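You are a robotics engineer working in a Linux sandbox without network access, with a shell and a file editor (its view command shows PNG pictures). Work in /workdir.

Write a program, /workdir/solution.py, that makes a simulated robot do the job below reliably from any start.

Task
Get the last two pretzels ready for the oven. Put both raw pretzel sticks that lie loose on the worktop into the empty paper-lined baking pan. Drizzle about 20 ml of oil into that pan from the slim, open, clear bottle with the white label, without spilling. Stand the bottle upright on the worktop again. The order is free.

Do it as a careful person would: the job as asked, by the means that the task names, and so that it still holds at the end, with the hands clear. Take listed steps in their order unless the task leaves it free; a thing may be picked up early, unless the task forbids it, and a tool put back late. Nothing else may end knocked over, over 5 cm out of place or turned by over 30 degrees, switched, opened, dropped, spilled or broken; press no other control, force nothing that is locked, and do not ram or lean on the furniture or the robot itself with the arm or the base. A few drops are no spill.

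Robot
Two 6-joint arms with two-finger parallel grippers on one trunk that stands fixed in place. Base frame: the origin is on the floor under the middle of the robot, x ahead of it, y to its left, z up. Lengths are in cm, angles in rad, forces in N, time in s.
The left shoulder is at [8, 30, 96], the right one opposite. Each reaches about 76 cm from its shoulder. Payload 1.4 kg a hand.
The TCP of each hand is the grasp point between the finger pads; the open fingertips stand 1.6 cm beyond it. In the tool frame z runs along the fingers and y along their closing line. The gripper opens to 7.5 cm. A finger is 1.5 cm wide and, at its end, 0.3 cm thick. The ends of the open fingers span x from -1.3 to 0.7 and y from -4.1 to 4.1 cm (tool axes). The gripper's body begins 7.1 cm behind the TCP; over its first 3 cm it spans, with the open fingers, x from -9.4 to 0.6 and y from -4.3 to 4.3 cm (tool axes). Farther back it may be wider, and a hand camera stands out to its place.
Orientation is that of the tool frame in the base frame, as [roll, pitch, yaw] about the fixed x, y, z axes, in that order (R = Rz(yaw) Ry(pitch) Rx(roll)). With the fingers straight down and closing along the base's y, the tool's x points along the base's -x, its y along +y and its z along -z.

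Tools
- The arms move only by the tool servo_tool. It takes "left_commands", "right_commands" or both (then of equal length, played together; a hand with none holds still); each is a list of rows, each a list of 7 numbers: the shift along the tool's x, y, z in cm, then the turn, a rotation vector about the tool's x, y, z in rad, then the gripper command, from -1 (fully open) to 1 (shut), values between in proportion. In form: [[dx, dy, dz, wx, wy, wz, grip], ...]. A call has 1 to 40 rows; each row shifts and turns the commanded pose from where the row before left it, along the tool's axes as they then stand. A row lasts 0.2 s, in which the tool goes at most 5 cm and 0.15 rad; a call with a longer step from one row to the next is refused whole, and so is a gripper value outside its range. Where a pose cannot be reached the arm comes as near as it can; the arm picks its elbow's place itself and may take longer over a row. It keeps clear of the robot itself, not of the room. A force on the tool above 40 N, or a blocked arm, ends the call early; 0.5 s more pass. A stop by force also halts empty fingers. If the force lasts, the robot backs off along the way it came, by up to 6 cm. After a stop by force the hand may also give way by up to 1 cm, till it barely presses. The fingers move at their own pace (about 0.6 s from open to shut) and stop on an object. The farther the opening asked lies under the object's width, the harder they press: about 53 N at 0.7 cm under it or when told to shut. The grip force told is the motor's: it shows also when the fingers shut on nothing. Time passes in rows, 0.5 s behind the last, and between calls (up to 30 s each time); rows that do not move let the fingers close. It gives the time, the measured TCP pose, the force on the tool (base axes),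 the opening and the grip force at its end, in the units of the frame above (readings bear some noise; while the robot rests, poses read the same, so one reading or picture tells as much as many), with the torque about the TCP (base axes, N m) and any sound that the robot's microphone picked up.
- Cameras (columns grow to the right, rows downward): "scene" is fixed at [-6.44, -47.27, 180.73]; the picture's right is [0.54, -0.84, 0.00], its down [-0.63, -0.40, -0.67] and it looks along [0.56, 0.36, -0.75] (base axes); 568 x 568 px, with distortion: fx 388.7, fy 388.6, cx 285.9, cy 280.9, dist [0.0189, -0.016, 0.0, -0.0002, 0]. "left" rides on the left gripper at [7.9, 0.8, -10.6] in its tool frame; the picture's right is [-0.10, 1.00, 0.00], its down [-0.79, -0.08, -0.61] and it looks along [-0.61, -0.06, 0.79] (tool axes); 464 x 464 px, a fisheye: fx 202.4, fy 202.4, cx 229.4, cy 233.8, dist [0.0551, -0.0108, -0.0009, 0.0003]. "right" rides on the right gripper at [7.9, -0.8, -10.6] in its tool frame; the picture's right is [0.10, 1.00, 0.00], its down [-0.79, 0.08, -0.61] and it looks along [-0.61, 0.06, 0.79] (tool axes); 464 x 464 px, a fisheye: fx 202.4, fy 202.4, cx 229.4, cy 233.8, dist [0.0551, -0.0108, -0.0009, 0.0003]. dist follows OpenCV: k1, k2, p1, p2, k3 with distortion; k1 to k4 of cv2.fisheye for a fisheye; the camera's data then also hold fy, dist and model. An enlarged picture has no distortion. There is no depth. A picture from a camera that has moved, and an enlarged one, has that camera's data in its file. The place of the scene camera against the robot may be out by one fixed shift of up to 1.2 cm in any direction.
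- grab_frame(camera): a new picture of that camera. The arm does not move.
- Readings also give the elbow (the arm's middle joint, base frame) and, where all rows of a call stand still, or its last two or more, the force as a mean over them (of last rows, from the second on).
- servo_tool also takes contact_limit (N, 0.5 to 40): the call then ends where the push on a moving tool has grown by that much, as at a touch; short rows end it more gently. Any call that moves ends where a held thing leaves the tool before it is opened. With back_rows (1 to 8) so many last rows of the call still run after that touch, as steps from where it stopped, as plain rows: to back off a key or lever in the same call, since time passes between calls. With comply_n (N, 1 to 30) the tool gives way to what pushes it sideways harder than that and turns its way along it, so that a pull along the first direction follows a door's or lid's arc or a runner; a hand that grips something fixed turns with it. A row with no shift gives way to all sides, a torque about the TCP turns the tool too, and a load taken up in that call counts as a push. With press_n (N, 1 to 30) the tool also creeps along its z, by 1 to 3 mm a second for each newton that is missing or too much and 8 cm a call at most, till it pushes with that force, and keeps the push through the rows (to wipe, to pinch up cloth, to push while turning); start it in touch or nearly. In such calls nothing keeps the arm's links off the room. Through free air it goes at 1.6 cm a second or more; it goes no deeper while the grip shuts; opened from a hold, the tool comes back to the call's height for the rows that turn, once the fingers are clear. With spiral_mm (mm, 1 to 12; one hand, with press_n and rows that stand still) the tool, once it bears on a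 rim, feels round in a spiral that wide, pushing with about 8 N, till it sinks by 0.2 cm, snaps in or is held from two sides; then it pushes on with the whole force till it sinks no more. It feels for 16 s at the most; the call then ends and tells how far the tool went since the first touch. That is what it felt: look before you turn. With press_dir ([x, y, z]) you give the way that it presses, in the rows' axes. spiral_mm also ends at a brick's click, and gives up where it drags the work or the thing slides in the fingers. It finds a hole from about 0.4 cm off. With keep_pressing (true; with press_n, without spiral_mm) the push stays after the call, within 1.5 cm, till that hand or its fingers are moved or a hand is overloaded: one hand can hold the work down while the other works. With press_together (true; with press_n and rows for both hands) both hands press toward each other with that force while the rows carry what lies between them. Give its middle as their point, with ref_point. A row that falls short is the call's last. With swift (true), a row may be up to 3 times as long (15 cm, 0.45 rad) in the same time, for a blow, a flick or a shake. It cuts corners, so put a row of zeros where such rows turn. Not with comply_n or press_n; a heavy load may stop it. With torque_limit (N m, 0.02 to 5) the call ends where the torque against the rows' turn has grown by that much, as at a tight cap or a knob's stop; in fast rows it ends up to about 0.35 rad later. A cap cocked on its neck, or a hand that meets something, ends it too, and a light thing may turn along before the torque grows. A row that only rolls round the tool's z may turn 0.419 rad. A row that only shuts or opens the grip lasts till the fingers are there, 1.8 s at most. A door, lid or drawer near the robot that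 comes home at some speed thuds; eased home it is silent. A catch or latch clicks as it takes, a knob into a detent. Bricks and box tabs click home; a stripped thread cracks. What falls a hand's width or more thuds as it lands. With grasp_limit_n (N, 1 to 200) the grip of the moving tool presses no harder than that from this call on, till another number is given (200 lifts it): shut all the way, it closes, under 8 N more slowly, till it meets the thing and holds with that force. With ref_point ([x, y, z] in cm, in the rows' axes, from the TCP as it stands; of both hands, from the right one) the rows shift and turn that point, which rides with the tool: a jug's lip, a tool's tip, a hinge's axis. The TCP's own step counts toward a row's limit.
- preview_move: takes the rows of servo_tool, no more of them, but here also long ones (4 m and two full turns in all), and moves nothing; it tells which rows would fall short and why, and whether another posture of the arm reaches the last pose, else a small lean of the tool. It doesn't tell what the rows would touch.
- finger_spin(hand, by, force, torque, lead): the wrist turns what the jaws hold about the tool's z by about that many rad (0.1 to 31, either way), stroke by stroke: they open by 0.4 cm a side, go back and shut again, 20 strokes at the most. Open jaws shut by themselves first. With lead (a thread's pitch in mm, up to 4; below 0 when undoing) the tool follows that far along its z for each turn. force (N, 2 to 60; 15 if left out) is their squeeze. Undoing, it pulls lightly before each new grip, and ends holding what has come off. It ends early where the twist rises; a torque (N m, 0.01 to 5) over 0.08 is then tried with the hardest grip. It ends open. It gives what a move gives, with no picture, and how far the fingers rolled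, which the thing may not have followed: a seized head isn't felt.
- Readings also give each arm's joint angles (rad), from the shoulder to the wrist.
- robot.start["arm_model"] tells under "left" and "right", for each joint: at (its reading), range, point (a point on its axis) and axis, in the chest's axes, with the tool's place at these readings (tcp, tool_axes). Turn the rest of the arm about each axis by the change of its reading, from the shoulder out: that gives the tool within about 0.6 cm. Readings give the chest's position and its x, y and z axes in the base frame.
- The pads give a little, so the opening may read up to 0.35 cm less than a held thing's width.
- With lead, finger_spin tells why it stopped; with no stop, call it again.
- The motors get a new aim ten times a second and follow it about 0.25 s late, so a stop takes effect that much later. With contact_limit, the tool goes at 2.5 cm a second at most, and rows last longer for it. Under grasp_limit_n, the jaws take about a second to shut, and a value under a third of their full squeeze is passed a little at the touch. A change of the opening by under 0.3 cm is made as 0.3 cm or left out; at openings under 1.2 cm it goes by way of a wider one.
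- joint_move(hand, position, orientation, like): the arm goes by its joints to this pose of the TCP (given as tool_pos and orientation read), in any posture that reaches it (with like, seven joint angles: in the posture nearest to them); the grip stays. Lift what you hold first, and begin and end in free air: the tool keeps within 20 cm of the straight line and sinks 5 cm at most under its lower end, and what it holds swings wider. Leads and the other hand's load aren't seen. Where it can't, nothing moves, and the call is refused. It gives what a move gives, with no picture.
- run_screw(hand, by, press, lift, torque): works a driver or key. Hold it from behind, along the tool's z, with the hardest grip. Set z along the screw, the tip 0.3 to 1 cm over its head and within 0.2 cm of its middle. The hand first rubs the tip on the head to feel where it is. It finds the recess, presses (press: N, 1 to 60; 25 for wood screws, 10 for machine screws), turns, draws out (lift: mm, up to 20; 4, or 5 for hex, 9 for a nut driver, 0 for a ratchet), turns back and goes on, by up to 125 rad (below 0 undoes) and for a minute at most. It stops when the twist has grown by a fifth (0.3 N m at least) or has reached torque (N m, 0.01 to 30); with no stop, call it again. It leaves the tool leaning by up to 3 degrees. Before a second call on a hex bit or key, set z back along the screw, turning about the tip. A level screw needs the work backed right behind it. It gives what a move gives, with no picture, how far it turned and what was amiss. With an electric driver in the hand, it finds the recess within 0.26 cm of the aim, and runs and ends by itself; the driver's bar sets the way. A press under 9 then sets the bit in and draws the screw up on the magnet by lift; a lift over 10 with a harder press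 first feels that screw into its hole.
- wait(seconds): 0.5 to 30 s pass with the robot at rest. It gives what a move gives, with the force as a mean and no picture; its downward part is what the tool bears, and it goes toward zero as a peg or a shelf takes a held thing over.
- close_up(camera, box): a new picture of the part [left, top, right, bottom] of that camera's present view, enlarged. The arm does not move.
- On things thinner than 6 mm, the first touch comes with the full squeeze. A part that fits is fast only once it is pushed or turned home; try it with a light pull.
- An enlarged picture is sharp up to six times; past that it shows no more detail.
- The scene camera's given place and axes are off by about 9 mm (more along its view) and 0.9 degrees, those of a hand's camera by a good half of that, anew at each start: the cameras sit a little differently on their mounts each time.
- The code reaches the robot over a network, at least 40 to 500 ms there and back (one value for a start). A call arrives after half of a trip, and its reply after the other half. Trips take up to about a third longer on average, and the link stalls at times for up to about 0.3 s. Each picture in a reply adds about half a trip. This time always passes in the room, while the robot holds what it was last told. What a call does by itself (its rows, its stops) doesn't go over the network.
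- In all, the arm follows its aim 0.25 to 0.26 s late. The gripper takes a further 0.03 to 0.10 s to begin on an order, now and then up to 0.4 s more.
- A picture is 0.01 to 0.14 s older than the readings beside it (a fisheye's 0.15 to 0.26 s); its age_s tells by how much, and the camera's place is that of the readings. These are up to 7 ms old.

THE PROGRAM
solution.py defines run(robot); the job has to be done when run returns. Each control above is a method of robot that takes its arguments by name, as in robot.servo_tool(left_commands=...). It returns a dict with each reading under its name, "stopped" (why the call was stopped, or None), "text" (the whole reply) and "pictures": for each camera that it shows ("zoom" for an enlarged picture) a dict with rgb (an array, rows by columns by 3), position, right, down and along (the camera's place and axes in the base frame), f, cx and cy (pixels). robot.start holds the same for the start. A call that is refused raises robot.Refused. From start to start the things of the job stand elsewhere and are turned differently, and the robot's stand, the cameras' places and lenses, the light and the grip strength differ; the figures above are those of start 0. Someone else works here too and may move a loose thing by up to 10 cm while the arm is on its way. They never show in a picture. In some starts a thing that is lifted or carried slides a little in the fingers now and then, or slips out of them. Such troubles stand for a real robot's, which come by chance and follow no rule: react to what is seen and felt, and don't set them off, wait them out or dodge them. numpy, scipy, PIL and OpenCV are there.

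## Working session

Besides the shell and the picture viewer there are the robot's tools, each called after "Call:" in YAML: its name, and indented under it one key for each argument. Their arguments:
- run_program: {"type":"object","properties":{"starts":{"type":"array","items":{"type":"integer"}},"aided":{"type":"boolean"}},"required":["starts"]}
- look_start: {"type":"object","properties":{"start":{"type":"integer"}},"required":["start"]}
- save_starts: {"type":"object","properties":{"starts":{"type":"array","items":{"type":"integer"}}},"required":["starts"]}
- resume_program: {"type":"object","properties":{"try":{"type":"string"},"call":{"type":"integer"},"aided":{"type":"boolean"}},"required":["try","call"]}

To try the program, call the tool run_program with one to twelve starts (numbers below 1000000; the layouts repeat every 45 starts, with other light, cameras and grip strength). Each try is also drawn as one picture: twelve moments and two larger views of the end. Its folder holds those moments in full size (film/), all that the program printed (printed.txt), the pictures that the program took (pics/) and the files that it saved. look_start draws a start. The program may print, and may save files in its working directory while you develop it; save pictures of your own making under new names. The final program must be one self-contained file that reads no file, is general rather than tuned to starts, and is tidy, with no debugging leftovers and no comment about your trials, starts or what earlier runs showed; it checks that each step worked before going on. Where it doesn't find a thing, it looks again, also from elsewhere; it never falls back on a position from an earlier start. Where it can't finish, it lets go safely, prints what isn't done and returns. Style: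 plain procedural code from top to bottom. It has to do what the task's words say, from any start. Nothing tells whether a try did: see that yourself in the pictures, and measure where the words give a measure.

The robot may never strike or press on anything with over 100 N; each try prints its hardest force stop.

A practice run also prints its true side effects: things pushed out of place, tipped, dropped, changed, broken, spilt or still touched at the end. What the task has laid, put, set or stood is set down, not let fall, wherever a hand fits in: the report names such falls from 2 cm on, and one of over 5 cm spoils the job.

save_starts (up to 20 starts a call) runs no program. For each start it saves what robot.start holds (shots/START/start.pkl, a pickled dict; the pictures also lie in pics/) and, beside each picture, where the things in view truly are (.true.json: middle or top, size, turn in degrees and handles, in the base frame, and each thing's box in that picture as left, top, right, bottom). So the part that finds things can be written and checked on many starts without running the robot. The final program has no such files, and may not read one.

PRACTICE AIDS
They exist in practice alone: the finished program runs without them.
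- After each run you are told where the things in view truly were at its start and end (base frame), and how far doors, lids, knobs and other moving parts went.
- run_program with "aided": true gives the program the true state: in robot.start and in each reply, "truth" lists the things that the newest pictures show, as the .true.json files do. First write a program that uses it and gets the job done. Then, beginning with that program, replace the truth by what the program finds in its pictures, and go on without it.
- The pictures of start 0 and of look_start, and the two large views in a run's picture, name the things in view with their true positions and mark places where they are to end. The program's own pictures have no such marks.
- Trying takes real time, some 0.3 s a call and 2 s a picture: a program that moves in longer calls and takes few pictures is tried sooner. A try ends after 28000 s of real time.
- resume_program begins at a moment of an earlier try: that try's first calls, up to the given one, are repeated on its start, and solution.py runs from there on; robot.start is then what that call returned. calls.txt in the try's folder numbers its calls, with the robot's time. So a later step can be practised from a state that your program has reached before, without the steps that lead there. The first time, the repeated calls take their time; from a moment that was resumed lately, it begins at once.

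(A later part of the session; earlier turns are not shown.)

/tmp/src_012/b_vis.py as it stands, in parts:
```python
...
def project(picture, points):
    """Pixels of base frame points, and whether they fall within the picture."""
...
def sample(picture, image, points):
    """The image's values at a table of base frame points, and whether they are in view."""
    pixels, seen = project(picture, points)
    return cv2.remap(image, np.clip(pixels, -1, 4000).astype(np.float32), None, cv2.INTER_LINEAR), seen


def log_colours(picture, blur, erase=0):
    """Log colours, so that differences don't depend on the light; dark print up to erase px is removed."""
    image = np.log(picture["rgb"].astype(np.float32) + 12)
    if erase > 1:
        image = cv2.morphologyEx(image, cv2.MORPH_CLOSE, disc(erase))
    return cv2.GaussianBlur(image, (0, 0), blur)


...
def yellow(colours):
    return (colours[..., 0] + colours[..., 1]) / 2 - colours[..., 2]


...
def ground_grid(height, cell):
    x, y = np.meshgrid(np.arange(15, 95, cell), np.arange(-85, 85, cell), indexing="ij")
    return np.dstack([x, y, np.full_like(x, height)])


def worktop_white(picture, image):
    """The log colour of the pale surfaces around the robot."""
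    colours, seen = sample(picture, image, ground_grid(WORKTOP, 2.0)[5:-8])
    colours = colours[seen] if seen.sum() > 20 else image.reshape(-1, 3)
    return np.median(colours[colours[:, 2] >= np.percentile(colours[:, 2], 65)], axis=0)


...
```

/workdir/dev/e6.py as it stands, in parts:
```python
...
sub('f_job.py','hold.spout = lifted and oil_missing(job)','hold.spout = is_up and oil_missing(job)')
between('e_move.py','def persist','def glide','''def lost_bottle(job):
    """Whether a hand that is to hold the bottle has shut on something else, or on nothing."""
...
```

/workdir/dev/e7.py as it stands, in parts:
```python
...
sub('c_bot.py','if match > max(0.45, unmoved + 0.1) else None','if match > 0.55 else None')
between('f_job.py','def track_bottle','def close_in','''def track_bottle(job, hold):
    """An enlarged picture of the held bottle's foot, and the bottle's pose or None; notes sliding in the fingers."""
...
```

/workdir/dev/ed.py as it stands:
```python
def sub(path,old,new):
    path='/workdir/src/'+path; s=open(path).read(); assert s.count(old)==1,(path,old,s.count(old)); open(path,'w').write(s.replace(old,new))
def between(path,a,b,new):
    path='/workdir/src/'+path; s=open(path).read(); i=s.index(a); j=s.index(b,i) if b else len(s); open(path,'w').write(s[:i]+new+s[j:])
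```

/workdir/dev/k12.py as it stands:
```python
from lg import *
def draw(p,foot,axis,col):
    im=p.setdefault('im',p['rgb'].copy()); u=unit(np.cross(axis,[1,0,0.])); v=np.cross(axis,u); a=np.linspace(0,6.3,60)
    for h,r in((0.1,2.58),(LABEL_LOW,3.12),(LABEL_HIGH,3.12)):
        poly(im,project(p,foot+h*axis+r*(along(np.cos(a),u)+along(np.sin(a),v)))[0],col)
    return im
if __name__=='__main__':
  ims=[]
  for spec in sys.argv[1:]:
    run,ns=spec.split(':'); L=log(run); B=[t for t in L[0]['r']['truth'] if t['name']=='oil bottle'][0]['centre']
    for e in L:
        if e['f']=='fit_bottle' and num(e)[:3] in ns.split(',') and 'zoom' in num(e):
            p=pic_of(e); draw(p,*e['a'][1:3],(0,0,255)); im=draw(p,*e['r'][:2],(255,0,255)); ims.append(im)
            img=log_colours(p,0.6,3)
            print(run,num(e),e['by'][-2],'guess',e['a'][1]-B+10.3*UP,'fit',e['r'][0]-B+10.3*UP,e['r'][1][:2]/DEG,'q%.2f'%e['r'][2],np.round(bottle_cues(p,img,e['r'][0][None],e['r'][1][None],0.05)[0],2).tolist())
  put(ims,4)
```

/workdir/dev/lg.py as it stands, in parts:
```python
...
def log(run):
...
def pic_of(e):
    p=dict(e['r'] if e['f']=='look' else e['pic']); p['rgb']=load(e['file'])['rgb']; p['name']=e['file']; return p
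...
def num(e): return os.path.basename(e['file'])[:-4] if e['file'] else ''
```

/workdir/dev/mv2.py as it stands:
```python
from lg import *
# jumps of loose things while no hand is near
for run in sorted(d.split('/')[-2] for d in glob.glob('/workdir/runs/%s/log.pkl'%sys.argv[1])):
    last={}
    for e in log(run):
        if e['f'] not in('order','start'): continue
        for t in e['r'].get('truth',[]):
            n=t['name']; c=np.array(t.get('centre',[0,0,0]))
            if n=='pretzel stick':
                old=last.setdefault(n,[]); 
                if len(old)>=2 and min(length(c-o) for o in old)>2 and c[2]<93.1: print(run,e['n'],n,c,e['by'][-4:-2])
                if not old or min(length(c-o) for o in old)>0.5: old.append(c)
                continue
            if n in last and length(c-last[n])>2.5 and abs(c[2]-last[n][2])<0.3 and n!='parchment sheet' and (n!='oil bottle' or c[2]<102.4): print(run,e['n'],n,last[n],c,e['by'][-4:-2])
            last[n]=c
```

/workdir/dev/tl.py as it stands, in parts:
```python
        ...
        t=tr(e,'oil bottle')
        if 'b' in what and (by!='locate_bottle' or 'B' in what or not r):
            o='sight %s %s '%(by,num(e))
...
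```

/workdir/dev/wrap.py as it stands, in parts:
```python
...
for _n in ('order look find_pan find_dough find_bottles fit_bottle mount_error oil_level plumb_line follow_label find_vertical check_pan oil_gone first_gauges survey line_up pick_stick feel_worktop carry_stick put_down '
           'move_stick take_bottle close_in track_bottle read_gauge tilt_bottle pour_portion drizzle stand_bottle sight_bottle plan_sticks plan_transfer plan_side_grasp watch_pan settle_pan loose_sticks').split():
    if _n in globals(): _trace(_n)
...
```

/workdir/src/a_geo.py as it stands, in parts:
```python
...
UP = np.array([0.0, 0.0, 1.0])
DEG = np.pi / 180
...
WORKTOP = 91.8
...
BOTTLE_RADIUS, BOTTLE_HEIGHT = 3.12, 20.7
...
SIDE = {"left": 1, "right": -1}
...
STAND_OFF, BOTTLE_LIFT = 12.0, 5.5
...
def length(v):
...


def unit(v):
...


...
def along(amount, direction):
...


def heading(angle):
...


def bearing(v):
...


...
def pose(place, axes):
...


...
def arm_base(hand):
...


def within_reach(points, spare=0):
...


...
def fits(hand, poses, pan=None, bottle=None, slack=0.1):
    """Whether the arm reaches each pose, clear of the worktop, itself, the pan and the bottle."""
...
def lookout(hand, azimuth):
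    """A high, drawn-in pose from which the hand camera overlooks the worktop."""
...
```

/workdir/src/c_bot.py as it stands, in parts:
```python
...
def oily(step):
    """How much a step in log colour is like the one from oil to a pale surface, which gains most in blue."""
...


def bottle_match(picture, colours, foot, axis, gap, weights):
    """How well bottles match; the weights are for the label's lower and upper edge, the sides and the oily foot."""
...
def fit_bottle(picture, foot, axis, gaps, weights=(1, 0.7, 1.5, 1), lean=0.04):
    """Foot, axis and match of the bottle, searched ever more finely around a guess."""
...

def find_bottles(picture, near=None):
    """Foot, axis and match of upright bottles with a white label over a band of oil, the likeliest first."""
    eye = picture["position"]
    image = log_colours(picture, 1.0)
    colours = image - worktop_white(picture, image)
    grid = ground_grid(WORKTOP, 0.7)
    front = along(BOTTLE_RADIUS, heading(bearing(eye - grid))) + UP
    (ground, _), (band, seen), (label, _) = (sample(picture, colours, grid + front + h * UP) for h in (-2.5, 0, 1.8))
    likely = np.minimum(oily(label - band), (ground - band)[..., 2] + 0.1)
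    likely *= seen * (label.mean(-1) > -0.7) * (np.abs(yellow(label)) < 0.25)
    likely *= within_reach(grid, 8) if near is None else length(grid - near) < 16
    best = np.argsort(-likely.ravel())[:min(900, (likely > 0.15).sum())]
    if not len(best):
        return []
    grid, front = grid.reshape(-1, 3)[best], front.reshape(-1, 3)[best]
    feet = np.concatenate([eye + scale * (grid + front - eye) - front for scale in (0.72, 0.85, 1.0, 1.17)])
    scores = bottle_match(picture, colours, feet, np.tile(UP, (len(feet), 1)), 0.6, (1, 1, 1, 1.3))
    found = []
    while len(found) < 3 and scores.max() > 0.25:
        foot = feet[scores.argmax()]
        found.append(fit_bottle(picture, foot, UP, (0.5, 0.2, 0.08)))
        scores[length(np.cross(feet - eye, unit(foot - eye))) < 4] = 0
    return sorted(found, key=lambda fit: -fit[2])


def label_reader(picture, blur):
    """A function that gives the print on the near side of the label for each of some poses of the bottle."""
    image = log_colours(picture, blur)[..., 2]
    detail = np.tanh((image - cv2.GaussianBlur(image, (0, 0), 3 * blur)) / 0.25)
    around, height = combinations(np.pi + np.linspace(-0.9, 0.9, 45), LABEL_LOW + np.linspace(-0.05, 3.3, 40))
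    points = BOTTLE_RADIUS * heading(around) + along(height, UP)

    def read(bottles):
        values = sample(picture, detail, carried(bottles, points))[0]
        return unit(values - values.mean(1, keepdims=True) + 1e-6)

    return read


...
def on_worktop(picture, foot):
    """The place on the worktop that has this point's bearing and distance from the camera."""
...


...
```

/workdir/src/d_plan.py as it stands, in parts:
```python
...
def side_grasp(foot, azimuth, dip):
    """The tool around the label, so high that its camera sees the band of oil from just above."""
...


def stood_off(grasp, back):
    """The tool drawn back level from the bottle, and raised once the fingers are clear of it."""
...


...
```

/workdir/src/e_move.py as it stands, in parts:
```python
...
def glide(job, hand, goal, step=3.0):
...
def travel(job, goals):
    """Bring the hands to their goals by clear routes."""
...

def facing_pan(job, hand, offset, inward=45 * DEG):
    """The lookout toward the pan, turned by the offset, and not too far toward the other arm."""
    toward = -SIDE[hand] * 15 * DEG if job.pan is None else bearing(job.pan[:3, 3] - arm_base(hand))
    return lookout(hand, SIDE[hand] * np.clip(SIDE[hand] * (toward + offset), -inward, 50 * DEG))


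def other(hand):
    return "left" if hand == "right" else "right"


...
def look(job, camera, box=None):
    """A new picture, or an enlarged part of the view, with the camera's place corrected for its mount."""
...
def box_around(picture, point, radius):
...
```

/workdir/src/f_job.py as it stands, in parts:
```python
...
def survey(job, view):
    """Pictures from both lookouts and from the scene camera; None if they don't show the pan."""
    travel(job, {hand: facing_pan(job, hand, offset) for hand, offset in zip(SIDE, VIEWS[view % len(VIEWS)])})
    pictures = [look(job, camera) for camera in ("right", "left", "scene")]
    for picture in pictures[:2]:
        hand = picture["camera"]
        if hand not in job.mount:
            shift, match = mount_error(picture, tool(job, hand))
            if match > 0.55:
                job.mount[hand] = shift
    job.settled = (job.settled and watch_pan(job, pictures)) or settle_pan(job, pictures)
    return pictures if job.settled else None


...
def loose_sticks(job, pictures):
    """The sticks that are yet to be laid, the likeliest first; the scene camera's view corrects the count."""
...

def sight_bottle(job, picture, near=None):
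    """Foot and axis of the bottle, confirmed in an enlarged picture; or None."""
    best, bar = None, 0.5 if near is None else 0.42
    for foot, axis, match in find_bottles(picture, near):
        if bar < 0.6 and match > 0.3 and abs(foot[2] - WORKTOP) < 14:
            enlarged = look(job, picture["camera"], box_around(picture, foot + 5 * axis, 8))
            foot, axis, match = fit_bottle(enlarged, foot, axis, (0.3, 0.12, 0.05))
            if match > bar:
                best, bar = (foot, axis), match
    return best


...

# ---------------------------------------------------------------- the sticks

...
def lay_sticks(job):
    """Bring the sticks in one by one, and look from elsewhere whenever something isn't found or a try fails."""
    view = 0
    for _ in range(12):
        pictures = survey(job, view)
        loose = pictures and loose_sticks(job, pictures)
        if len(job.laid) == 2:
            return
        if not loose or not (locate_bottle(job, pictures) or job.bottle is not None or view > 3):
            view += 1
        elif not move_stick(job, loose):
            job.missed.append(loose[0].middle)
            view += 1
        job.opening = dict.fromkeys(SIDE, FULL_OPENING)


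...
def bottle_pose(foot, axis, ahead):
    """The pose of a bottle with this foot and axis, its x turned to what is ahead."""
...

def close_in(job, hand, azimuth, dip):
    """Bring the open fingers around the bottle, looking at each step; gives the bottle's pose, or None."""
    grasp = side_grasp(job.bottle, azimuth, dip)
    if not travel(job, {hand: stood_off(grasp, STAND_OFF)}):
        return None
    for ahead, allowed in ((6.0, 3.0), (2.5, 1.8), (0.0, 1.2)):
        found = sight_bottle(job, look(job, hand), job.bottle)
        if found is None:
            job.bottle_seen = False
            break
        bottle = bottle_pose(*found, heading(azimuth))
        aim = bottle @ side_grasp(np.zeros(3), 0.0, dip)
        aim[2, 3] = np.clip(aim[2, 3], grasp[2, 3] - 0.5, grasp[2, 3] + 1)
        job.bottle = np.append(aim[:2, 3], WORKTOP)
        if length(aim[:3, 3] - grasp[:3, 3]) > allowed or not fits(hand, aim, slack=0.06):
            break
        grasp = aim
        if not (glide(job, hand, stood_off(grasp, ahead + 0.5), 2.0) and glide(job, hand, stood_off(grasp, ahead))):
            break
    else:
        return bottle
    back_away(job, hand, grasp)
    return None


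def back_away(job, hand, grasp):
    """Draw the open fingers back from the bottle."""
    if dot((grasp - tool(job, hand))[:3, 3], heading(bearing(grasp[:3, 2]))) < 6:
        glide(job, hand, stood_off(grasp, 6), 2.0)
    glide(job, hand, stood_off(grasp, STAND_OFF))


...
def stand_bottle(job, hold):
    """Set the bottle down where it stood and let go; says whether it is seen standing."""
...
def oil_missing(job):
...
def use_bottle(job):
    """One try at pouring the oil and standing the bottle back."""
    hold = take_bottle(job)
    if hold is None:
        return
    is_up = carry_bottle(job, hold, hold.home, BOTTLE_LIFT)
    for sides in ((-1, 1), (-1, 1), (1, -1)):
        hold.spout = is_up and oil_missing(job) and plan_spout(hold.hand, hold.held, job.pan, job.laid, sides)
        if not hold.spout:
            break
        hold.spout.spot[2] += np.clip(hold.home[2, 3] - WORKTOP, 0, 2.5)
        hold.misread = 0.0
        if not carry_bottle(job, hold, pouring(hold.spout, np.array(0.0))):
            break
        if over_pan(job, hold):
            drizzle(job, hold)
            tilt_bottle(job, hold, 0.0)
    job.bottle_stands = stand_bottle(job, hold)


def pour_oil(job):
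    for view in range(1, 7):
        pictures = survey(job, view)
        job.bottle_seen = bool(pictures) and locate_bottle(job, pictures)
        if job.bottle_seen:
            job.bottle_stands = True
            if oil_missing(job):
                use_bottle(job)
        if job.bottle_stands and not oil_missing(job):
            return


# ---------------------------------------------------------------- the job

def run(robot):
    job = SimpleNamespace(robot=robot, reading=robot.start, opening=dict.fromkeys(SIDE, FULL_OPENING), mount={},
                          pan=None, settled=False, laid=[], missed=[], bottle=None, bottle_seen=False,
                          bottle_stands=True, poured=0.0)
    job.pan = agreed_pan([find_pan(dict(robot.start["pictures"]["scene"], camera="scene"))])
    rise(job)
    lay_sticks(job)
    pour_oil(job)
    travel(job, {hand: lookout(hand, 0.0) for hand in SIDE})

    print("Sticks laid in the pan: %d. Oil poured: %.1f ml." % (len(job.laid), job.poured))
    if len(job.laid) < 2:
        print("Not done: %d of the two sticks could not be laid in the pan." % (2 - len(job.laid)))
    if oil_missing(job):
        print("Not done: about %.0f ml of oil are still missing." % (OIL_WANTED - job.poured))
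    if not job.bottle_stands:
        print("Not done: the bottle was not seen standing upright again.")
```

```bash
cd /workdir/dev && export OMP_NUM_THREADS=1; sed -i "s/if n in last and length/if n in('oil bottle','baking pan') and n in last and length/" mv2.py; python3 mv2.py '01[256]_*' | head -12; cat > e8.py <<'EOF'
from ed import *
between('c_bot.py','    grid = ground_grid(WORKTOP, 0.7)\n    front','    feet = np.concatenate','''    grid = ground_grid(WORKTOP, 0.7).reshape(1, -1, 3)
    if near is None:
        grid = grid[:, within_reach(grid[0], 8)]
    else:
        grid = grid[:, length(grid[0] - near) < 16] + along(np.arange(-2.4, 4, 1.2), UP)[:, None]
        grid = grid[:, length((grid[0] - eye)[:, :2]) > 11]
    front = along(BOTTLE_RADIUS, heading(bearing(eye - grid))) + UP
    (ground, _), (band, seen), (label, _) = (sample(picture, colours, grid + front + h * UP) for h in (-2.5, 0, 1.8))
    likely = np.minimum(oily(label - band), (ground - band)[..., 2] + 0.1)
    likely *= seen * (label.mean(-1) > -0.7) * (np.abs(yellow(label)) < 0.25)
    best = np.argsort(-likely.ravel())[:min(900, (likely > 0.15).sum())]
    if not len(best):
        return []
    grid, front = grid.reshape(-1, 3)[best], front.reshape(-1, 3)[best]
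''')
EOF
python3 e8.py; cat b1.py b2.py | head -70
```

```text
from lg import *
D=[]
for run in sorted(d.split('/')[-2] for d in glob.glob('/workdir/runs/01[12]_start*/log.pkl')):
    L=log(run); B=[t for t in L[0]['r']['truth'] if t['name']=='oil bottle']; B=B[0] if B else None; cur=None
    for e in L:
        if e['f']=='order' and tr(e,'oil bottle'): B=tr(e,'oil bottle')[0]
        if e['f']=='find_bottles':
            cur=dict(run=run,name=num(e)[:3],by=e['by'][-2],full=pic_of(e),near=e['a'][1] if len(e['a'])>1 else None,found=e['r'],zooms=[],true=B); D.append(cur)
        if e['f']=='fit_bottle' and e['by'][-1]=='sight_bottle': cur['zooms'].append(dict(name=num(e)[:3],pic=pic_of(e),guess=e['a'][1:3],fit=e['r']))
D=[d for d in D if d['true'] and d['true']['tilt']<5]
pickle.dump(D,open('/tmp/bottles.pkl','wb'))
import collections
print(len(D),collections.Counter(d['by'] for d in D),sum(len(d['zooms']) for d in D))
for by in ('locate_bottle','close_in','stand_bottle'):
    E=[]
    for d in D:
        if d['by']!=by: continue
        foot=np.array(d['true']['centre'])-10.3*UP; eye=d['full']['position']
        for z in d['zooms']:
            f,a,q=z['fit']; E.append((length(f-eye)/length(foot-eye),np.arccos(unit(f-eye)@unit(foot-eye))/DEG,length(foot-eye),f[2]-WORKTOP,q))
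    E=np.array(E); good=(np.abs(E[:,0]-1)<0.1)&(E[:,1]<9)
    print(by,len(E),good.sum(),'q good',np.round(np.percentile(E[good,4],[0,5,25,50]),2).tolist(),'q bad',np.round(np.sort(E[~good,4])[::-1][:14],2).tolist(),'z',np.percentile(E[good,3],[0,5,95,100]),'dist',np.percentile(E[good,2],[0,50,100]))
from lg import *
from k12 import draw
D=pickle.load(open('/tmp/bottles.pkl','rb'))
def ok(d,f):
    foot=np.array(d['true']['centre'])-10.3*UP; eye=d['full']['position']
    return abs(length(f-eye)/length(foot-eye)-1)<0.1 and np.arccos(unit(f-eye)@unit(foot-eye))<9*DEG
if __name__=='__main__':
    ims=[]; seen={}
    for d in D:
        for z in d['zooms']:
            g=ok(d,z['fit'][0]); q=z['fit'][2]; key=(d['run'][-2:],d['by'],g)
            if ((g and q<0.48) or (not g and q>0.355)) and seen.get(key,0)<2:
                seen[key]=seen.get(key,0)+1
                im=draw(dict(z['pic']),*z['fit'][:2],(0,255,0) if g else (255,0,255)); im=cv2.resize(im,(300,300),interpolation=cv2.INTER_AREA)
                cv2.putText(im,'%s %s %s %.2f'%(d['run'][-2:],z['name'],d['by'][:3],q),(3,14),0,.5,(255,0,0),1); ims.append(im)
    print(len(ims)); put(ims[:24],6)
```

```bash
cd /workdir/dev && export OMP_NUM_THREADS=1; cat > b8.py <<'EOF'
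from lg import *
import time
D=[]; rs=np.random.default_rng(0)
for run in sorted(d.split('/')[-2] for d in glob.glob('/workdir/runs/01[256]_start*/log.pkl')):
    L=log(run); B=None; seen=set()
    for e in L:
        if e['f'] in('order','start') and [t for t in e['r'].get('truth',[]) if t['name']=='oil bottle']: B=[t for t in e['r']['truth'] if t['name']=='oil bottle'][0]
        if e['f']=='find_bottles' and B and B['tilt']<5 and e['file'] not in seen:
            seen.add(e['file']); foot=np.array(B['centre'])-10.3*UP; p=e['pic']; by=e['by'][-2]
            side=abs(np.arcsin(unit(foot-p['position'])@p['right']))/DEG
            if by=='locate_bottle' and (side>32 or length(foot-p['position'])>75): continue
            D.append(dict(run=run,name=num(e)[:3],by=by,e=dict(f='x',pic=p,file=e['file']),foot=foot,near=foot+np.append(rs.normal(0,4 if by=='locate_bottle' else 1.5,2),0)))
def ok(d,f):
    eye=d['e']['pic']['position']; return abs(length(f-eye)/length(d['foot']-eye)-1)<0.12 and np.arccos(unit(f-eye)@unit(d['foot']-eye))<11*DEG
def work(i):
    d=D[i]; t=time.time(); F=find_bottles(pic_of(d['e']),d['near']); return F,time.time()-t
if __name__=='__main__':
    from multiprocessing import Pool
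    R=Pool(2).map(work,range(len(D)))
    for by in('locate_bottle','close_in','stand_bottle'):
        S=[(d,F) for d,(F,t) in zip(D,R) if d['by']==by]
        print(by,len(S),'top1',sum(bool(F) and ok(d,F[0][0]) for d,F in S),'q',np.round(np.percentile([F[0][2] for d,F in S if F and ok(d,F[0][0])],[0,5,50]),2).tolist(),'false',np.round(sorted([f[2] for d,F in S for f in F if not ok(d,f[0])])[::-1][:6],2).tolist())
        for d,F in S:
            if not(F and ok(d,F[0][0])): print('  ',d['run'],d['name'],[(np.round(f[0]-d['foot'],1).tolist(),round(f[2],2)) for f in F])
    print(np.mean([t for F,t in R]))
EOF
time python3 b8.py
```

```text
locate_bottle 128 top1 128 q [0.53, 0.56, 0.65] false [0.51, 0.5, 0.5, 0.49, 0.49, 0.48]
close_in 122 top1 102 q [0.55, 0.6, 0.71] false [0.79, 0.78, 0.77, 0.76, 0.74, 0.7]
   012_start52 079 [([3.6, -2.8, -0.8], 0.77), ([-0.3, -0.6, 0.6], 0.67), ([31.7, -7.2, -2.2], 0.41)]
   012_start57 091 [([4.4, -0.8, 0.5], 0.69), ([18.7, -10.9, -0.2], 0.6), ([18.0, -19.2, -0.1], 0.48)]
   012_start57 116 [([3.6, -0.5, 0.5], 0.69), ([18.3, -10.2, -0.3], 0.59), ([18.1, -18.9, -0.2], 0.47)]
   012_start58 079 [([4.2, -0.3, 0.8], 0.65), ([4.5, -0.3, 0.7], 0.6), ([31.4, -12.2, 2.0], 0.53)]
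   012_start58 093 [([4.7, -0.2, 1.2], 0.68), ([4.4, -0.3, 1.2], 0.65), ([4.6, -0.3, 1.2], 0.62)]
   012_start58 110 [([4.4, -0.1, 1.0], 0.67), ([4.8, -0.1, 0.9], 0.62), ([31.0, -11.8, 2.3], 0.49)]
   012_start58 123 [([5.0, -0.4, 1.2], 0.68), ([4.8, -0.3, 1.2], 0.62), ([15.2, -8.9, 3.5], 0.35)]
   012_start58 136 [([5.1, -0.0, 1.0], 0.69), ([5.0, -0.2, 1.0], 0.63), ([14.3, -8.7, 3.3], 0.41)]
   012_start58 149 [([4.2, 0.0, 1.1], 0.74), ([4.5, -0.5, 1.0], 0.6), ([15.0, -8.9, 3.2], 0.36)]
   012_start59 081 [([3.4, -1.5, -0.6], 0.79), ([3.7, -1.6, -0.7], 0.65), ([19.5, -0.1, -1.3], 0.42)]
   015_start57 081 [([3.9, -0.6, 0.6], 0.69), ([19.0, -10.5, -0.2], 0.62), ([18.8, -19.4, -0.2], 0.49)]
   015_start58 081 [([4.1, -0.3, 1.0], 0.68), ([4.2, -0.4, 0.9], 0.64), ([4.3, -0.3, 0.8], 0.6)]
   015_start58 089 [([4.4, -0.2, 1.2], 0.65), ([4.5, -0.2, 1.2], 0.62), ([31.8, -11.8, 2.3], 0.48)]
   015_start58 103 [([4.1, -0.7, 1.0], 0.68), ([4.1, -0.7, 1.1], 0.64), ([4.4, -0.7, 1.0], 0.61)]
   015_start58 111 [([4.3, -0.5, 1.0], 0.59), ([32.7, -12.9, 2.1], 0.51), ([9.6, -4.2, 0.3], 0.32)]
   015_start58 128 [([4.2, -0.1, 0.9], 0.66), ([4.5, -0.1, 0.9], 0.6), ([29.8, -11.4, 2.0], 0.51)]
   015_start58 145 [([4.5, -0.3, 1.1], 0.7), ([4.4, -0.4, 1.1], 0.63), ([-15.3, 2.8, 0.7], 0.24)]
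   015_start59 078 [([3.6, -1.5, -0.6], 0.78), ([3.7, -1.7, -0.6], 0.67), ([20.9, -21.4, -1.3], 0.42)]
   015_start64 091 [([9.3, 2.0, -2.1], 0.48), ([6.6, 4.2, -2.0], 0.44), ([7.0, 14.1, 4.4], 0.15)]
   016_start95 082 [([2.7, -2.2, 0.7], 0.76), ([-0.7, -0.5, 1.7], 0.67), ([-14.6, 9.3, 1.6], 0.28)]
stand_bottle 32 top1 28 q [0.69, 0.7, 0.79] false [0.79, 0.72, 0.68, 0.62, 0.61, 0.58]
   012_start52 163 [([3.3, -2.6, -0.7], 0.72), ([-0.2, -0.4, 0.6], 0.6), ([30.0, -6.3, -2.0], 0.42)]
   012_start59 157 [([3.8, -2.4, -0.6], 0.62), ([21.6, -1.1, -1.7], 0.43), ([20.1, -21.6, -1.2], 0.42)]
   015_start59 182 [([3.3, -1.7, -0.5], 0.79), ([1.3, -0.8, 0.2], 0.55), ([21.8, -1.0, -1.7], 0.4)]
   015_start64 141 [([26.4, 0.8, -1.9], 0.37)]
0.9386176876987972
real	2m17.173s
user	4m19.287s
sys	0m4.720s
```

```bash
cd /workdir/dev && export OMP_NUM_THREADS=1; python3 tl.py 015_start58 b 90 400 | cut -c1-150 | head -30; cat > b9.py <<'EOF'
from b8 import *
from k12 import draw
ims=[]
for run,name in [a.split(':') for a in sys.argv[1:]]:
    d=[d for d in D if d['run']==run and d['name']==name][0]; p=pic_of(d['e']); F=find_bottles(p,d['near'])
    im=draw(dict(p),*F[0][:2],(255,0,255)); c=np.clip(project(p,d['foot']+5*UP)[0],90,464-90).astype(int)
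    im=cv2.resize(im[c[1]-90:c[1]+90,c[0]-90:c[0]+90],(400,400),interpolation=cv2.INTER_CUBIC); cv2.putText(im,run+' '+name,(3,14),0,.5,(255,0,0),1); ims.append(im)
put(ims,4)
EOF
python3 b9.py 012_start52:079 012_start57:091 015_start58:081 015_start58:089 015_start59:078 015_start64:091 016_start95:082 015_start64:141 2>&1 | tail -3
```

```text
== 015_start58
 58  98.2 no loose; laid 2
 69 109.0 sight close_in 081_right err [-0.8  0.6  2.3] lean [-2.9  3.5] q [0.58, 0.57, 0.54]
 70 113.7 close_in None
 74 116.0 sight close_in 089_right err [-0.7  0.8  2.3] lean [-3.   3.6] q [0.7]
 77 120.6 sight close_in 093_right  q []
 78 122.5 close_in None
 78 122.5 take_bottle None
 89 132.9 sight close_in 103_right err [1.6 0.2 1.9] lean [1.3 1.5] q [0.56, 0.56, 0.56]
 90 137.6 close_in None
 96 139.8 sight close_in 111_right err [-0.7  0.4  2.4] lean [-1.   3.2] q [0.58, 0.55, 0.55]
 99 145.9 sight close_in 118_right  q []
100 147.9 close_in None
100 147.9 take_bottle None
111 158.0 sight close_in 128_right err [-0.9  0.7  2.3] lean [-2.4  3.7] q [0.56, 0.56, 0.56]
114 164.2 sight close_in 135_right  q []
115 166.0 close_in None
115 166.0 take_bottle None
126 176.3 sight close_in 145_right err [0.1 0.4 2.2] lean [-0.1  3. ] q [0.56, 0.52, 0.55]
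130 183.1 sight close_in 152_right err [-0.2  0.3  2. ] lean [-0.9  2.9] q [0.56]
136 186.6 sight close_in 156_right err [-1.1  0.2  2. ] lean [-4.1  3.5] q [0.56, 0.57, 0.27]
141 194.9 TAKEN right [0.73, 0.73] box [156, 65, 302, 211]
219 330.9 sight stand_bottle 251_right err [-0.5  0.7  2.3] lean [-2.6  4.1] q [0.69]
```

View /tmp/m.png

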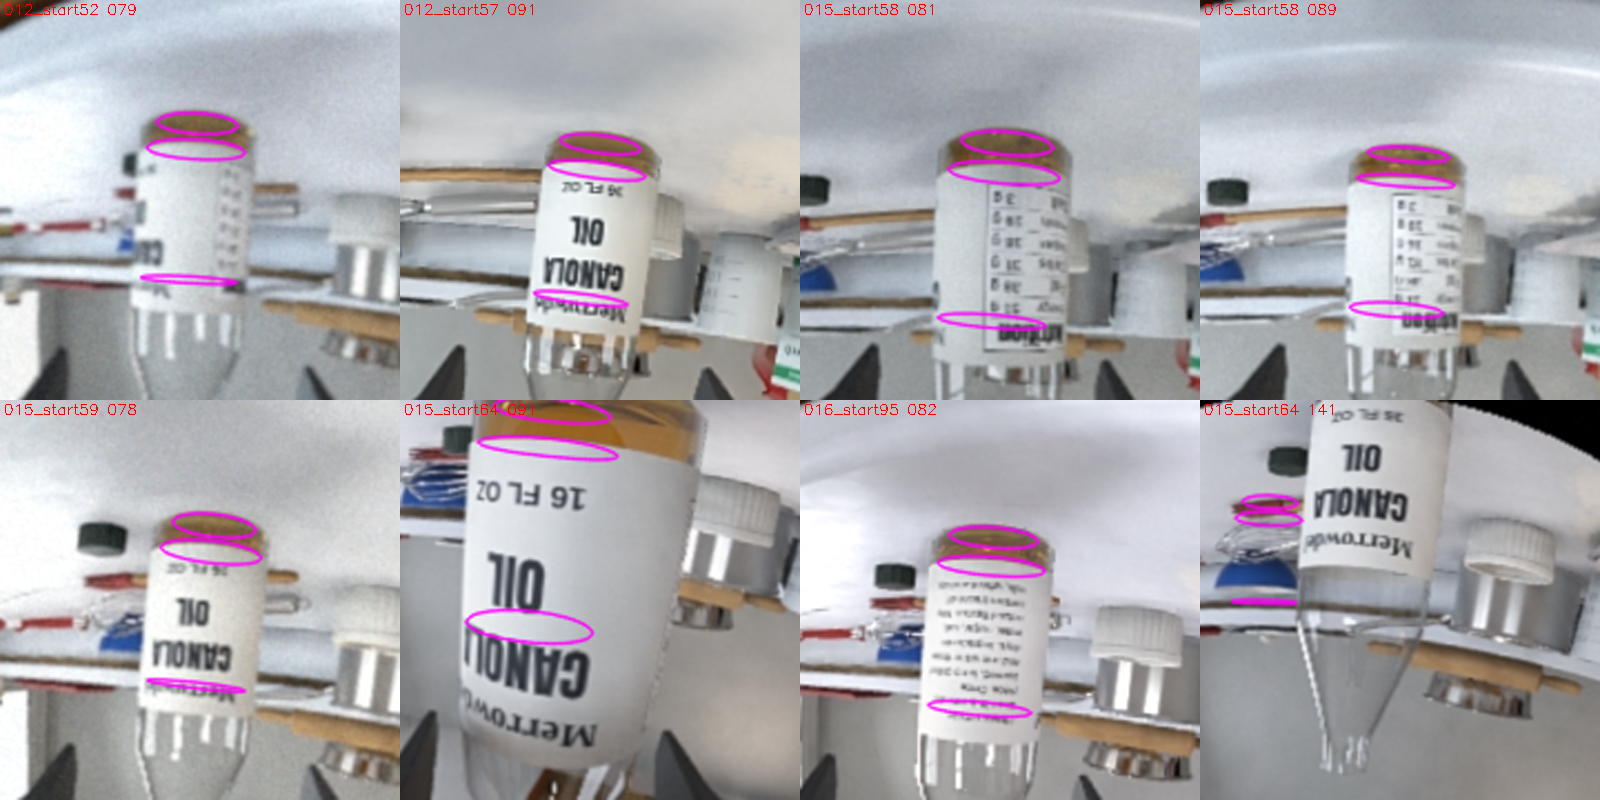

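```bash
cd /workdir/dev && export OMP_NUM_THREADS=1; cat > e9.py <<'EOF'
from ed import *
between('c_bot.py','def find_bottles','def label_reader','''def bottle_hints(picture, near):
    """Up to three places where a white label seems to stand over a band of oil."""
    eye = picture["position"]
    image = log_colours(picture, 1.0)
    colours = image - worktop_white(picture, image)
    grid = ground_grid(WORKTOP, 0.7).reshape(1, -1, 3)
    if near is None:
        grid = grid[:, within_reach(grid[0], 8)]
    else:
        grid = grid[:, length(grid[0] - near) < 16] + along(np.arange(-2.4, 4, 1.2), UP)[:, None]
    front = along(BOTTLE_RADIUS, heading(bearing(eye - grid))) + UP
    (ground, _), (band, seen), (label, _) = (sample(picture, colours, grid + front + h * UP) for h in (-2.5, 0, 1.8))
    likely = np.minimum(oily(label - band), (ground - band)[..., 2] + 0.1)
    likely *= seen * (label.mean(-1) > -0.7) * (np.abs(yellow(label)) < 0.25) * (length((grid - eye)[..., :2]) > 11)
    best = np.argsort(-likely.ravel())[:900]
    grid, front = grid.reshape(-1, 3)[best], front.reshape(-1, 3)[best]
    feet = np.concatenate([eye + scale * (grid + front - eye) - front for scale in (0.72, 0.85, 1.0, 1.17)])
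    scores = bottle_match(picture, colours, feet, np.tile(UP, (len(feet), 1)), 0.6, (1, 1, 1, 1.3))
    scores *= np.tile(likely.ravel()[best] > 0.15, 4)
    hints = []
    while len(hints) < 3 and scores.max() > 0.25:
        hints.append(feet[scores.argmax()])
        scores[length(np.cross(feet - eye, unit(hints[-1] - eye))) < 4] = 0
    return hints


def find_bottles(picture, near=None):
    """Foot, axis and match of what looks like the upright bottle, the likeliest first."""
    guesses = bottle_hints(picture, near) + ([] if near is None else [near])
    found = [fit_bottle(picture, foot, UP, (0.5, 0.2, 0.08)) for foot in guesses]
    return sorted((fit for fit in found if fit[2] > 0.3 and abs(fit[0][2] - WORKTOP) < 14), key=lambda fit: -fit[2])


''')
between('f_job.py','def sight_bottle','# ---------------------------------------------------------------- the sticks','''def sight_bottle(job, picture, near):
    """Foot and axis of the bottle that stands near this place, confirmed in an enlarged picture; or None."""
    best, bar = None, 0.45
    for foot, axis, _ in find_bottles(picture, near)[:3]:
        enlarged = look(job, picture["camera"], box_around(picture, foot + 5 * axis, 8))
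        foot, axis, match = fit_bottle(enlarged, foot, axis, (0.3, 0.12, 0.05))
        if match > bar:
            best, bar = (foot, axis), match
        if bar > 0.55:
            break
    return best


def face_bottle(job, place):
    """Turn the nearer hand's camera to the place and note where the bottle stands; says whether it is there."""
    hand = min(SIDE, key=lambda hand: length(place - arm_base(hand)))
    travel(job, {hand: facing(hand, place)})
    picture = look(job, hand)
    found = sight_bottle(job, picture, place)
    if found:
        job.bottle = on_worktop(picture, found[0])
    return found is not None


def locate_bottle(job, pictures):
    """Seek the bottle where it last stood, then wherever the hands' pictures suggest; says whether it is found."""
    if job.bottle is not None and face_bottle(job, job.bottle):
        return True
    places = [(match, on_worktop(picture, foot)) for picture in pictures[:2] for foot, _, match in find_bottles(picture)]
    places = [place for _, place in sorted(places, key=lambda pair: -pair[0]) if within_reach(place, 18)]
    return any(face_bottle(job, place) for place in places[:3])


''')
between('e_move.py','def facing_pan','def other','''def facing(hand, place, offset=0.0, inward=45 * DEG):
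    """The lookout toward the place, turned by the offset, and not too far toward the other arm."""
    toward = SIDE[hand] * (bearing(place - arm_base(hand)) + offset)
    return lookout(hand, SIDE[hand] * np.clip(toward, -inward, 55 * DEG))


def facing_pan(job, hand, offset, inward=45 * DEG):
    place = np.array([60, 15 * SIDE[hand], WORKTOP]) if job.pan is None else job.pan[:3, 3]
    return facing(hand, place, offset, inward)


''')
sub('f_job.py','''"""Pictures from both lookouts and from the scene camera; None if they don't show the pan."""''','''"""Pictures from both lookouts and from the scene camera; notes whether they show the pan."""''')
sub('f_job.py','return pictures if job.settled else None','return pictures')
sub('f_job.py','loose = pictures and loose_sticks(job, pictures)','loose = job.settled and loose_sticks(job, pictures)')
between('f_job.py','def close_in','def back_away','''def close_in(job, hand, azimuth, dip):
    """Bring the open fingers around the bottle, looking at each step; gives the bottle's pose, or None."""
    grasp, bottle = side_grasp(job.bottle, azimuth, dip), pose(job.bottle, np.eye(3))
    if not travel(job, {hand: stood_off(grasp, STAND_OFF)}):
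        return None
    for ahead, allowed in ((6.0, 3.0), (2.5, 1.8), (0.0, 1.2)):
        found = sight_bottle(job, look(job, hand), bottle[:3, 3])
        if found is None:
            job.bottle_seen = False
            break
        bottle = bottle_pose(*found, heading(azimuth))
        aim = bottle @ side_grasp(np.zeros(3), 0.0, dip)
        aim[2, 3] = np.clip(aim[2, 3], grasp[2, 3] - 0.5, grasp[2, 3] + 2)
        job.bottle = np.append(aim[:2, 3], WORKTOP)
        if length((aim - grasp)[:2, 3]) > allowed or not fits(hand, aim, slack=0.06):
            break
        grasp = aim
        if not (glide(job, hand, stood_off(grasp, ahead + 0.5), 2.0) and glide(job, hand, stood_off(grasp, ahead))):
            break
    else:
        return bottle
    back_away(job, hand, grasp)
    return None


''')
between('f_job.py','def pour_oil','# ---------------------------------------------------------------- the job','''def pour_oil(job):
    """Use the bottle till the oil is in the pan and the bottle is seen standing again."""
    for view in range(1, 9):
        job.bottle_seen = locate_bottle(job, survey(job, view))
        if job.bottle_seen and job.settled and oil_missing(job):
            use_bottle(job)
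        if job.bottle_seen and not oil_missing(job):
            return


''')
sub('f_job.py','job.bottle_stands = stand_bottle(job, hold)','job.bottle_seen = stand_bottle(job, hold)')
sub('f_job.py','''bottle_seen=False,
                          bottle_stands=True, poured=0.0)''','''bottle_seen=False, poured=0.0)''')
sub('f_job.py','''    if not job.bottle_stands:
        print("Not done: the bottle was not seen standing upright again.")''','''    if not job.bottle_seen:
        print("Not done: the bottle was not seen standing upright at the end.")''')
EOF
python3 e9.py; sed -i 's/plan_side_grasp watch_pan/plan_side_grasp face_bottle watch_pan/' wrap.py; sed -i "s/by!='locate_bottle' or/by not in('locate_bottle','face_bottle') or/" tl.py; sed -i "s/near=foot+np.append(rs.normal(0,4 if by=='locate_bottle' else 1.5,2),0)/near=foot+np.append(rs.normal(0,4 if by=='locate_bottle' else 0.8,2),0)/" b8.py; python3 b8.py | cut -c1-150 | grep -v "start5[278] \|start59\|start95"; python3 k4.py '016_start*' | cut -c1-210 | head -26
```

```text
locate_bottle 128 top1 128 q [0.54, 0.56, 0.66] false [0.51, 0.5, 0.5, 0.49, 0.49, 0.48]
close_in 122 top1 105 q [0.55, 0.6, 0.71] false [0.79, 0.77, 0.76, 0.75, 0.7, 0.69]
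stand_bottle 32 top1 29 q [0.39, 0.7, 0.78] false [0.79, 0.72, 0.68, 0.63, 0.62, 0.62]
1.3767067498349128
58 l lean 12 cant 0: 0s z2 o2.21 (-1.6 -1.0) | 4s z15 o1.81 (-6.4 -3.3) | 6s z10 o1.80 (-6.4 -3.8) | 9s z3 o0.89 (-2.7 -2.2) | 11s z3 o4.17 (-2.4 -2.2)
58 l lean 36 cant 3: 0s z2 o2.26 (-1.5 -0.5) | 5s z15 o1.30 (-6.8 -3.5) | 7s z9 o1.29 (-7.5 -3.9) | 9s z4 o1.29 (-3.0 -2.4) | 11s z3 o4.19 (-2.3 -2.0)
60 l lean 30 cant 4: 0s z2 o2.10 (-1.7 -0.7) | 4s z15 o1.70 (-7.4 -2.8) | 6s z9 o1.38 (-7.0 -3.2) | 8s z5 o1.35 (-3.6 -2.8) | 10s z4 o4.15 (-3.2 -2.3)
60 l lean 12 cant 0: 0s z2 o2.50 (-1.5 -0.8) | 4s z15 o1.80 (-6.1 -2.8) | 6s z10 o1.77 (-5.4 -3.7) | 8s z3 o1.77 (-2.5 -1.9) | 10s z3 o4.17 (-2.2 -2.1)
63 r lean 36 cant -29: 0s z3 o2.06 (-3.1 -2.1) | 6s z13 o1.33 (-7.4 -4.5) | 7s z10 o1.33 (-5.9 -1.6) | 9s z5 o1.33 (-4.5 -4.0) | 11s z5 o4.23 (-4.6 -4.1)
63 r lean 43 cant -12: 0s z3 o2.38 (-2.6 -1.8) | 7s z14 o1.65 (-9.8 -1.8) | 9s z11 o1.65 (-8.3 -2.0) | 11s z4 o1.65 (-3.8 -2.0) | 12s z4 o4.23 (-3.8 -2.9)
64 l lean 12 cant 0: 0s z2 o2.12 (-1.4 -0.4) | 4s z15 o1.39 (-6.0 -2.2) | 6s z10 o1.36 (-6.2 -3.1) | 9s z3 o1.36 (-2.3 -1.3) | 10s z3 o4.16 (-1.8 -1.2)
64 l lean 36 cant -0: 0s z1 o2.36 (-1.2 -0.5) | 5s z14 o1.63 (-5.4 -3.4) | 6s z7 o1.61 (-5.8 -3.9) | 9s z6 o1.61 (-5.0 -3.2) | 10s z3 o1.61 (-2.6 -1.5) | 12s z3 o4.21 (-2.3 -1.0)
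65 l lean 18 cant -0: 0s z2 o2.42 (-1.6 -0.8) | 5s z15 o1.50 (-5.6 -3.5) | 6s z10 o1.47 (-5.7 -3.3) | 8s z3 o1.47 (-3.0 -2.1) | 10s z3 o4.17 (-2.3 -2.2)
65 l lean 36 cant 1: 0s z2 o2.17 (-1.8 -0.8) | 5s z15 o1.44 (-7.1 0.4) | 6s z9 o1.44 (-5.9 0.6) | 8s z4 o1.40 (-2.3 0.6) | 10s z4 o4.20 (-2.3 -1.5)
66 r lean 42 cant -6: 0s z2 o2.40 (-2.0 -1.5) | 7s z15 o1.66 (-8.1 -2.9) | 8s z10 o1.66 (-8.4 -2.9) | 10s z5 o1.66 (-4.0 -2.7) | 12s z4 o4.16 (-3.6 -3.0)
66 l lean 43 cant 4: 0s z2 o2.38 (-1.3 -0.8) | 4s z14 o1.66 (-7.4 -3.6) | 6s z10 o1.64 (-7.6 -3.6) | 8s z5 o1.32 (-4.7 -3.4) | 9s z5 o4.20 (-4.6 -3.4)
72 r lean 42 cant -9: 0s z2 o2.39 (-1.9 -1.4) | 7s z14 o1.61 (-7.4 -4.3) | 9s z9 o1.27 (-7.6 -3.2) | 12s z4 o1.25 (-3.9 -3.5) | 14s z4 o4.16 (-3.4 -2.6)
72 r lean 37 cant -31: 0s z2 o1.77 (-2.1 -1.4) | 6s z14 o1.01 (-5.9 -4.8) | 8s z9 o0.99 (-6.3 -5.0) | 11s z5 o0.99 (-3.8 -3.5) | 13s z5 o4.19 (-3.2 -2.8)
74 l lean 48 cant 12: 0s z1 o2.10 (-1.4 -0.4) | 4s z14 o1.72 (-5.8 -2.0) | 6s z8 o1.72 (-6.4 -2.1) | 8s z5 o1.39 (-4.6 -2.0) | 10s z5 o4.19 (-4.1 -2.9)
74 l lean 36 cant 0: 0s z1 o2.21 (-1.1 -0.5) | 4s z15 o1.81 (-5.2 -2.9) | 6s z7 o1.48 (-5.9 -4.0) | 9s z6 o1.46 (-4.9 -3.2) | 10s z3 o1.46 (-2.7 -1.9) | 12s z3 o4.16 (-2.5 -2.2)
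87 r lean 24 cant -6: 0s z2 o2.38 (-1.9 -1.3) | 6s z14 o1.62 (-8.5 -3.0) | 9s z10 o1.29 (-7.8 -3.5) | 12s z4 o1.29 (-3.4 -2.7) | 13s z4 o4.20 (-3.0 -2.6)
87 r lean 37 cant -18: 0s z2 o2.10 (-2.3 -1.7) | 6s z14 o1.37 (-7.1 -2.8) | 9s z10 o1.37 (-7.1 -3.0) | 11s z4 o1.34 (-3.9 -2.8) | 13s z4 o4.14 (-3.3 -2.8)
90 r lean 35 cant -32: 0s z3 o1.90 (-3.2 -2.2) | 6s z14 o1.16 (-7.2 -5.0) | 8s z10 o1.12 (-8.4 -4.6) | 11s z7 o0.99 (-6.0 -5.4)! | 13s z5 o0.89 (-3.9 -3.6) | 14s z4 o4.20 (-3.1 -2.8)
90 r lean 37 cant -15: 0s z3 o2.47 (-2.5 -1.9) | 7s z14 o1.31 (-10.4 -2.0) | 10s z11 o1.29 (-8.6 -2.1) | 13s z5 o1.27 (-3.8 -2.5) | 14s z4 o4.18 (-3.4 -2.5)
95 r lean 43 cant -12: 0s z3 o2.39 (-2.3 -1.8) | 6s z14 o1.64 (-9.2 -2.4) | 8s z11 o1.64 (-8.2 -2.6) | 11s z4 o1.64 (-3.6 -2.6) | 13s z4 o4.25 (-3.5 -2.9)
95 r lean 36 cant -29: 0s z3 o2.09 (-2.9 -1.9) | 6s z14 o1.35 (-8.1 -3.4) | 8s z10 o1.33 (-8.2 -3.5) | 11s z5 o1.33 (-4.1 -3.2) | 13s z5 o4.25 (-3.8 -3.0)
96 l lean 36 cant -1: 0s z2 o2.27 (-1.9 -1.1) | 4s z14 o1.65 (-9.4 -2.5) | 6s z10 o1.32 (-8.3 -3.4) | 9s z5 o1.30 (-3.9 -3.0) | 10s z5 o4.20 (-4.2 -4.1)
96 l lean 48 cant 14: 0s z2 o2.09 (-2.3 -1.4) | 4s z14 o1.69 (-8.9 -2.3) | 5s z9 o1.69 (-8.4 -2.3) | 8s z5 o1.36 (-3.0 -2.0) | 9s z6 o4.16 (-3.9 -2.5)
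```

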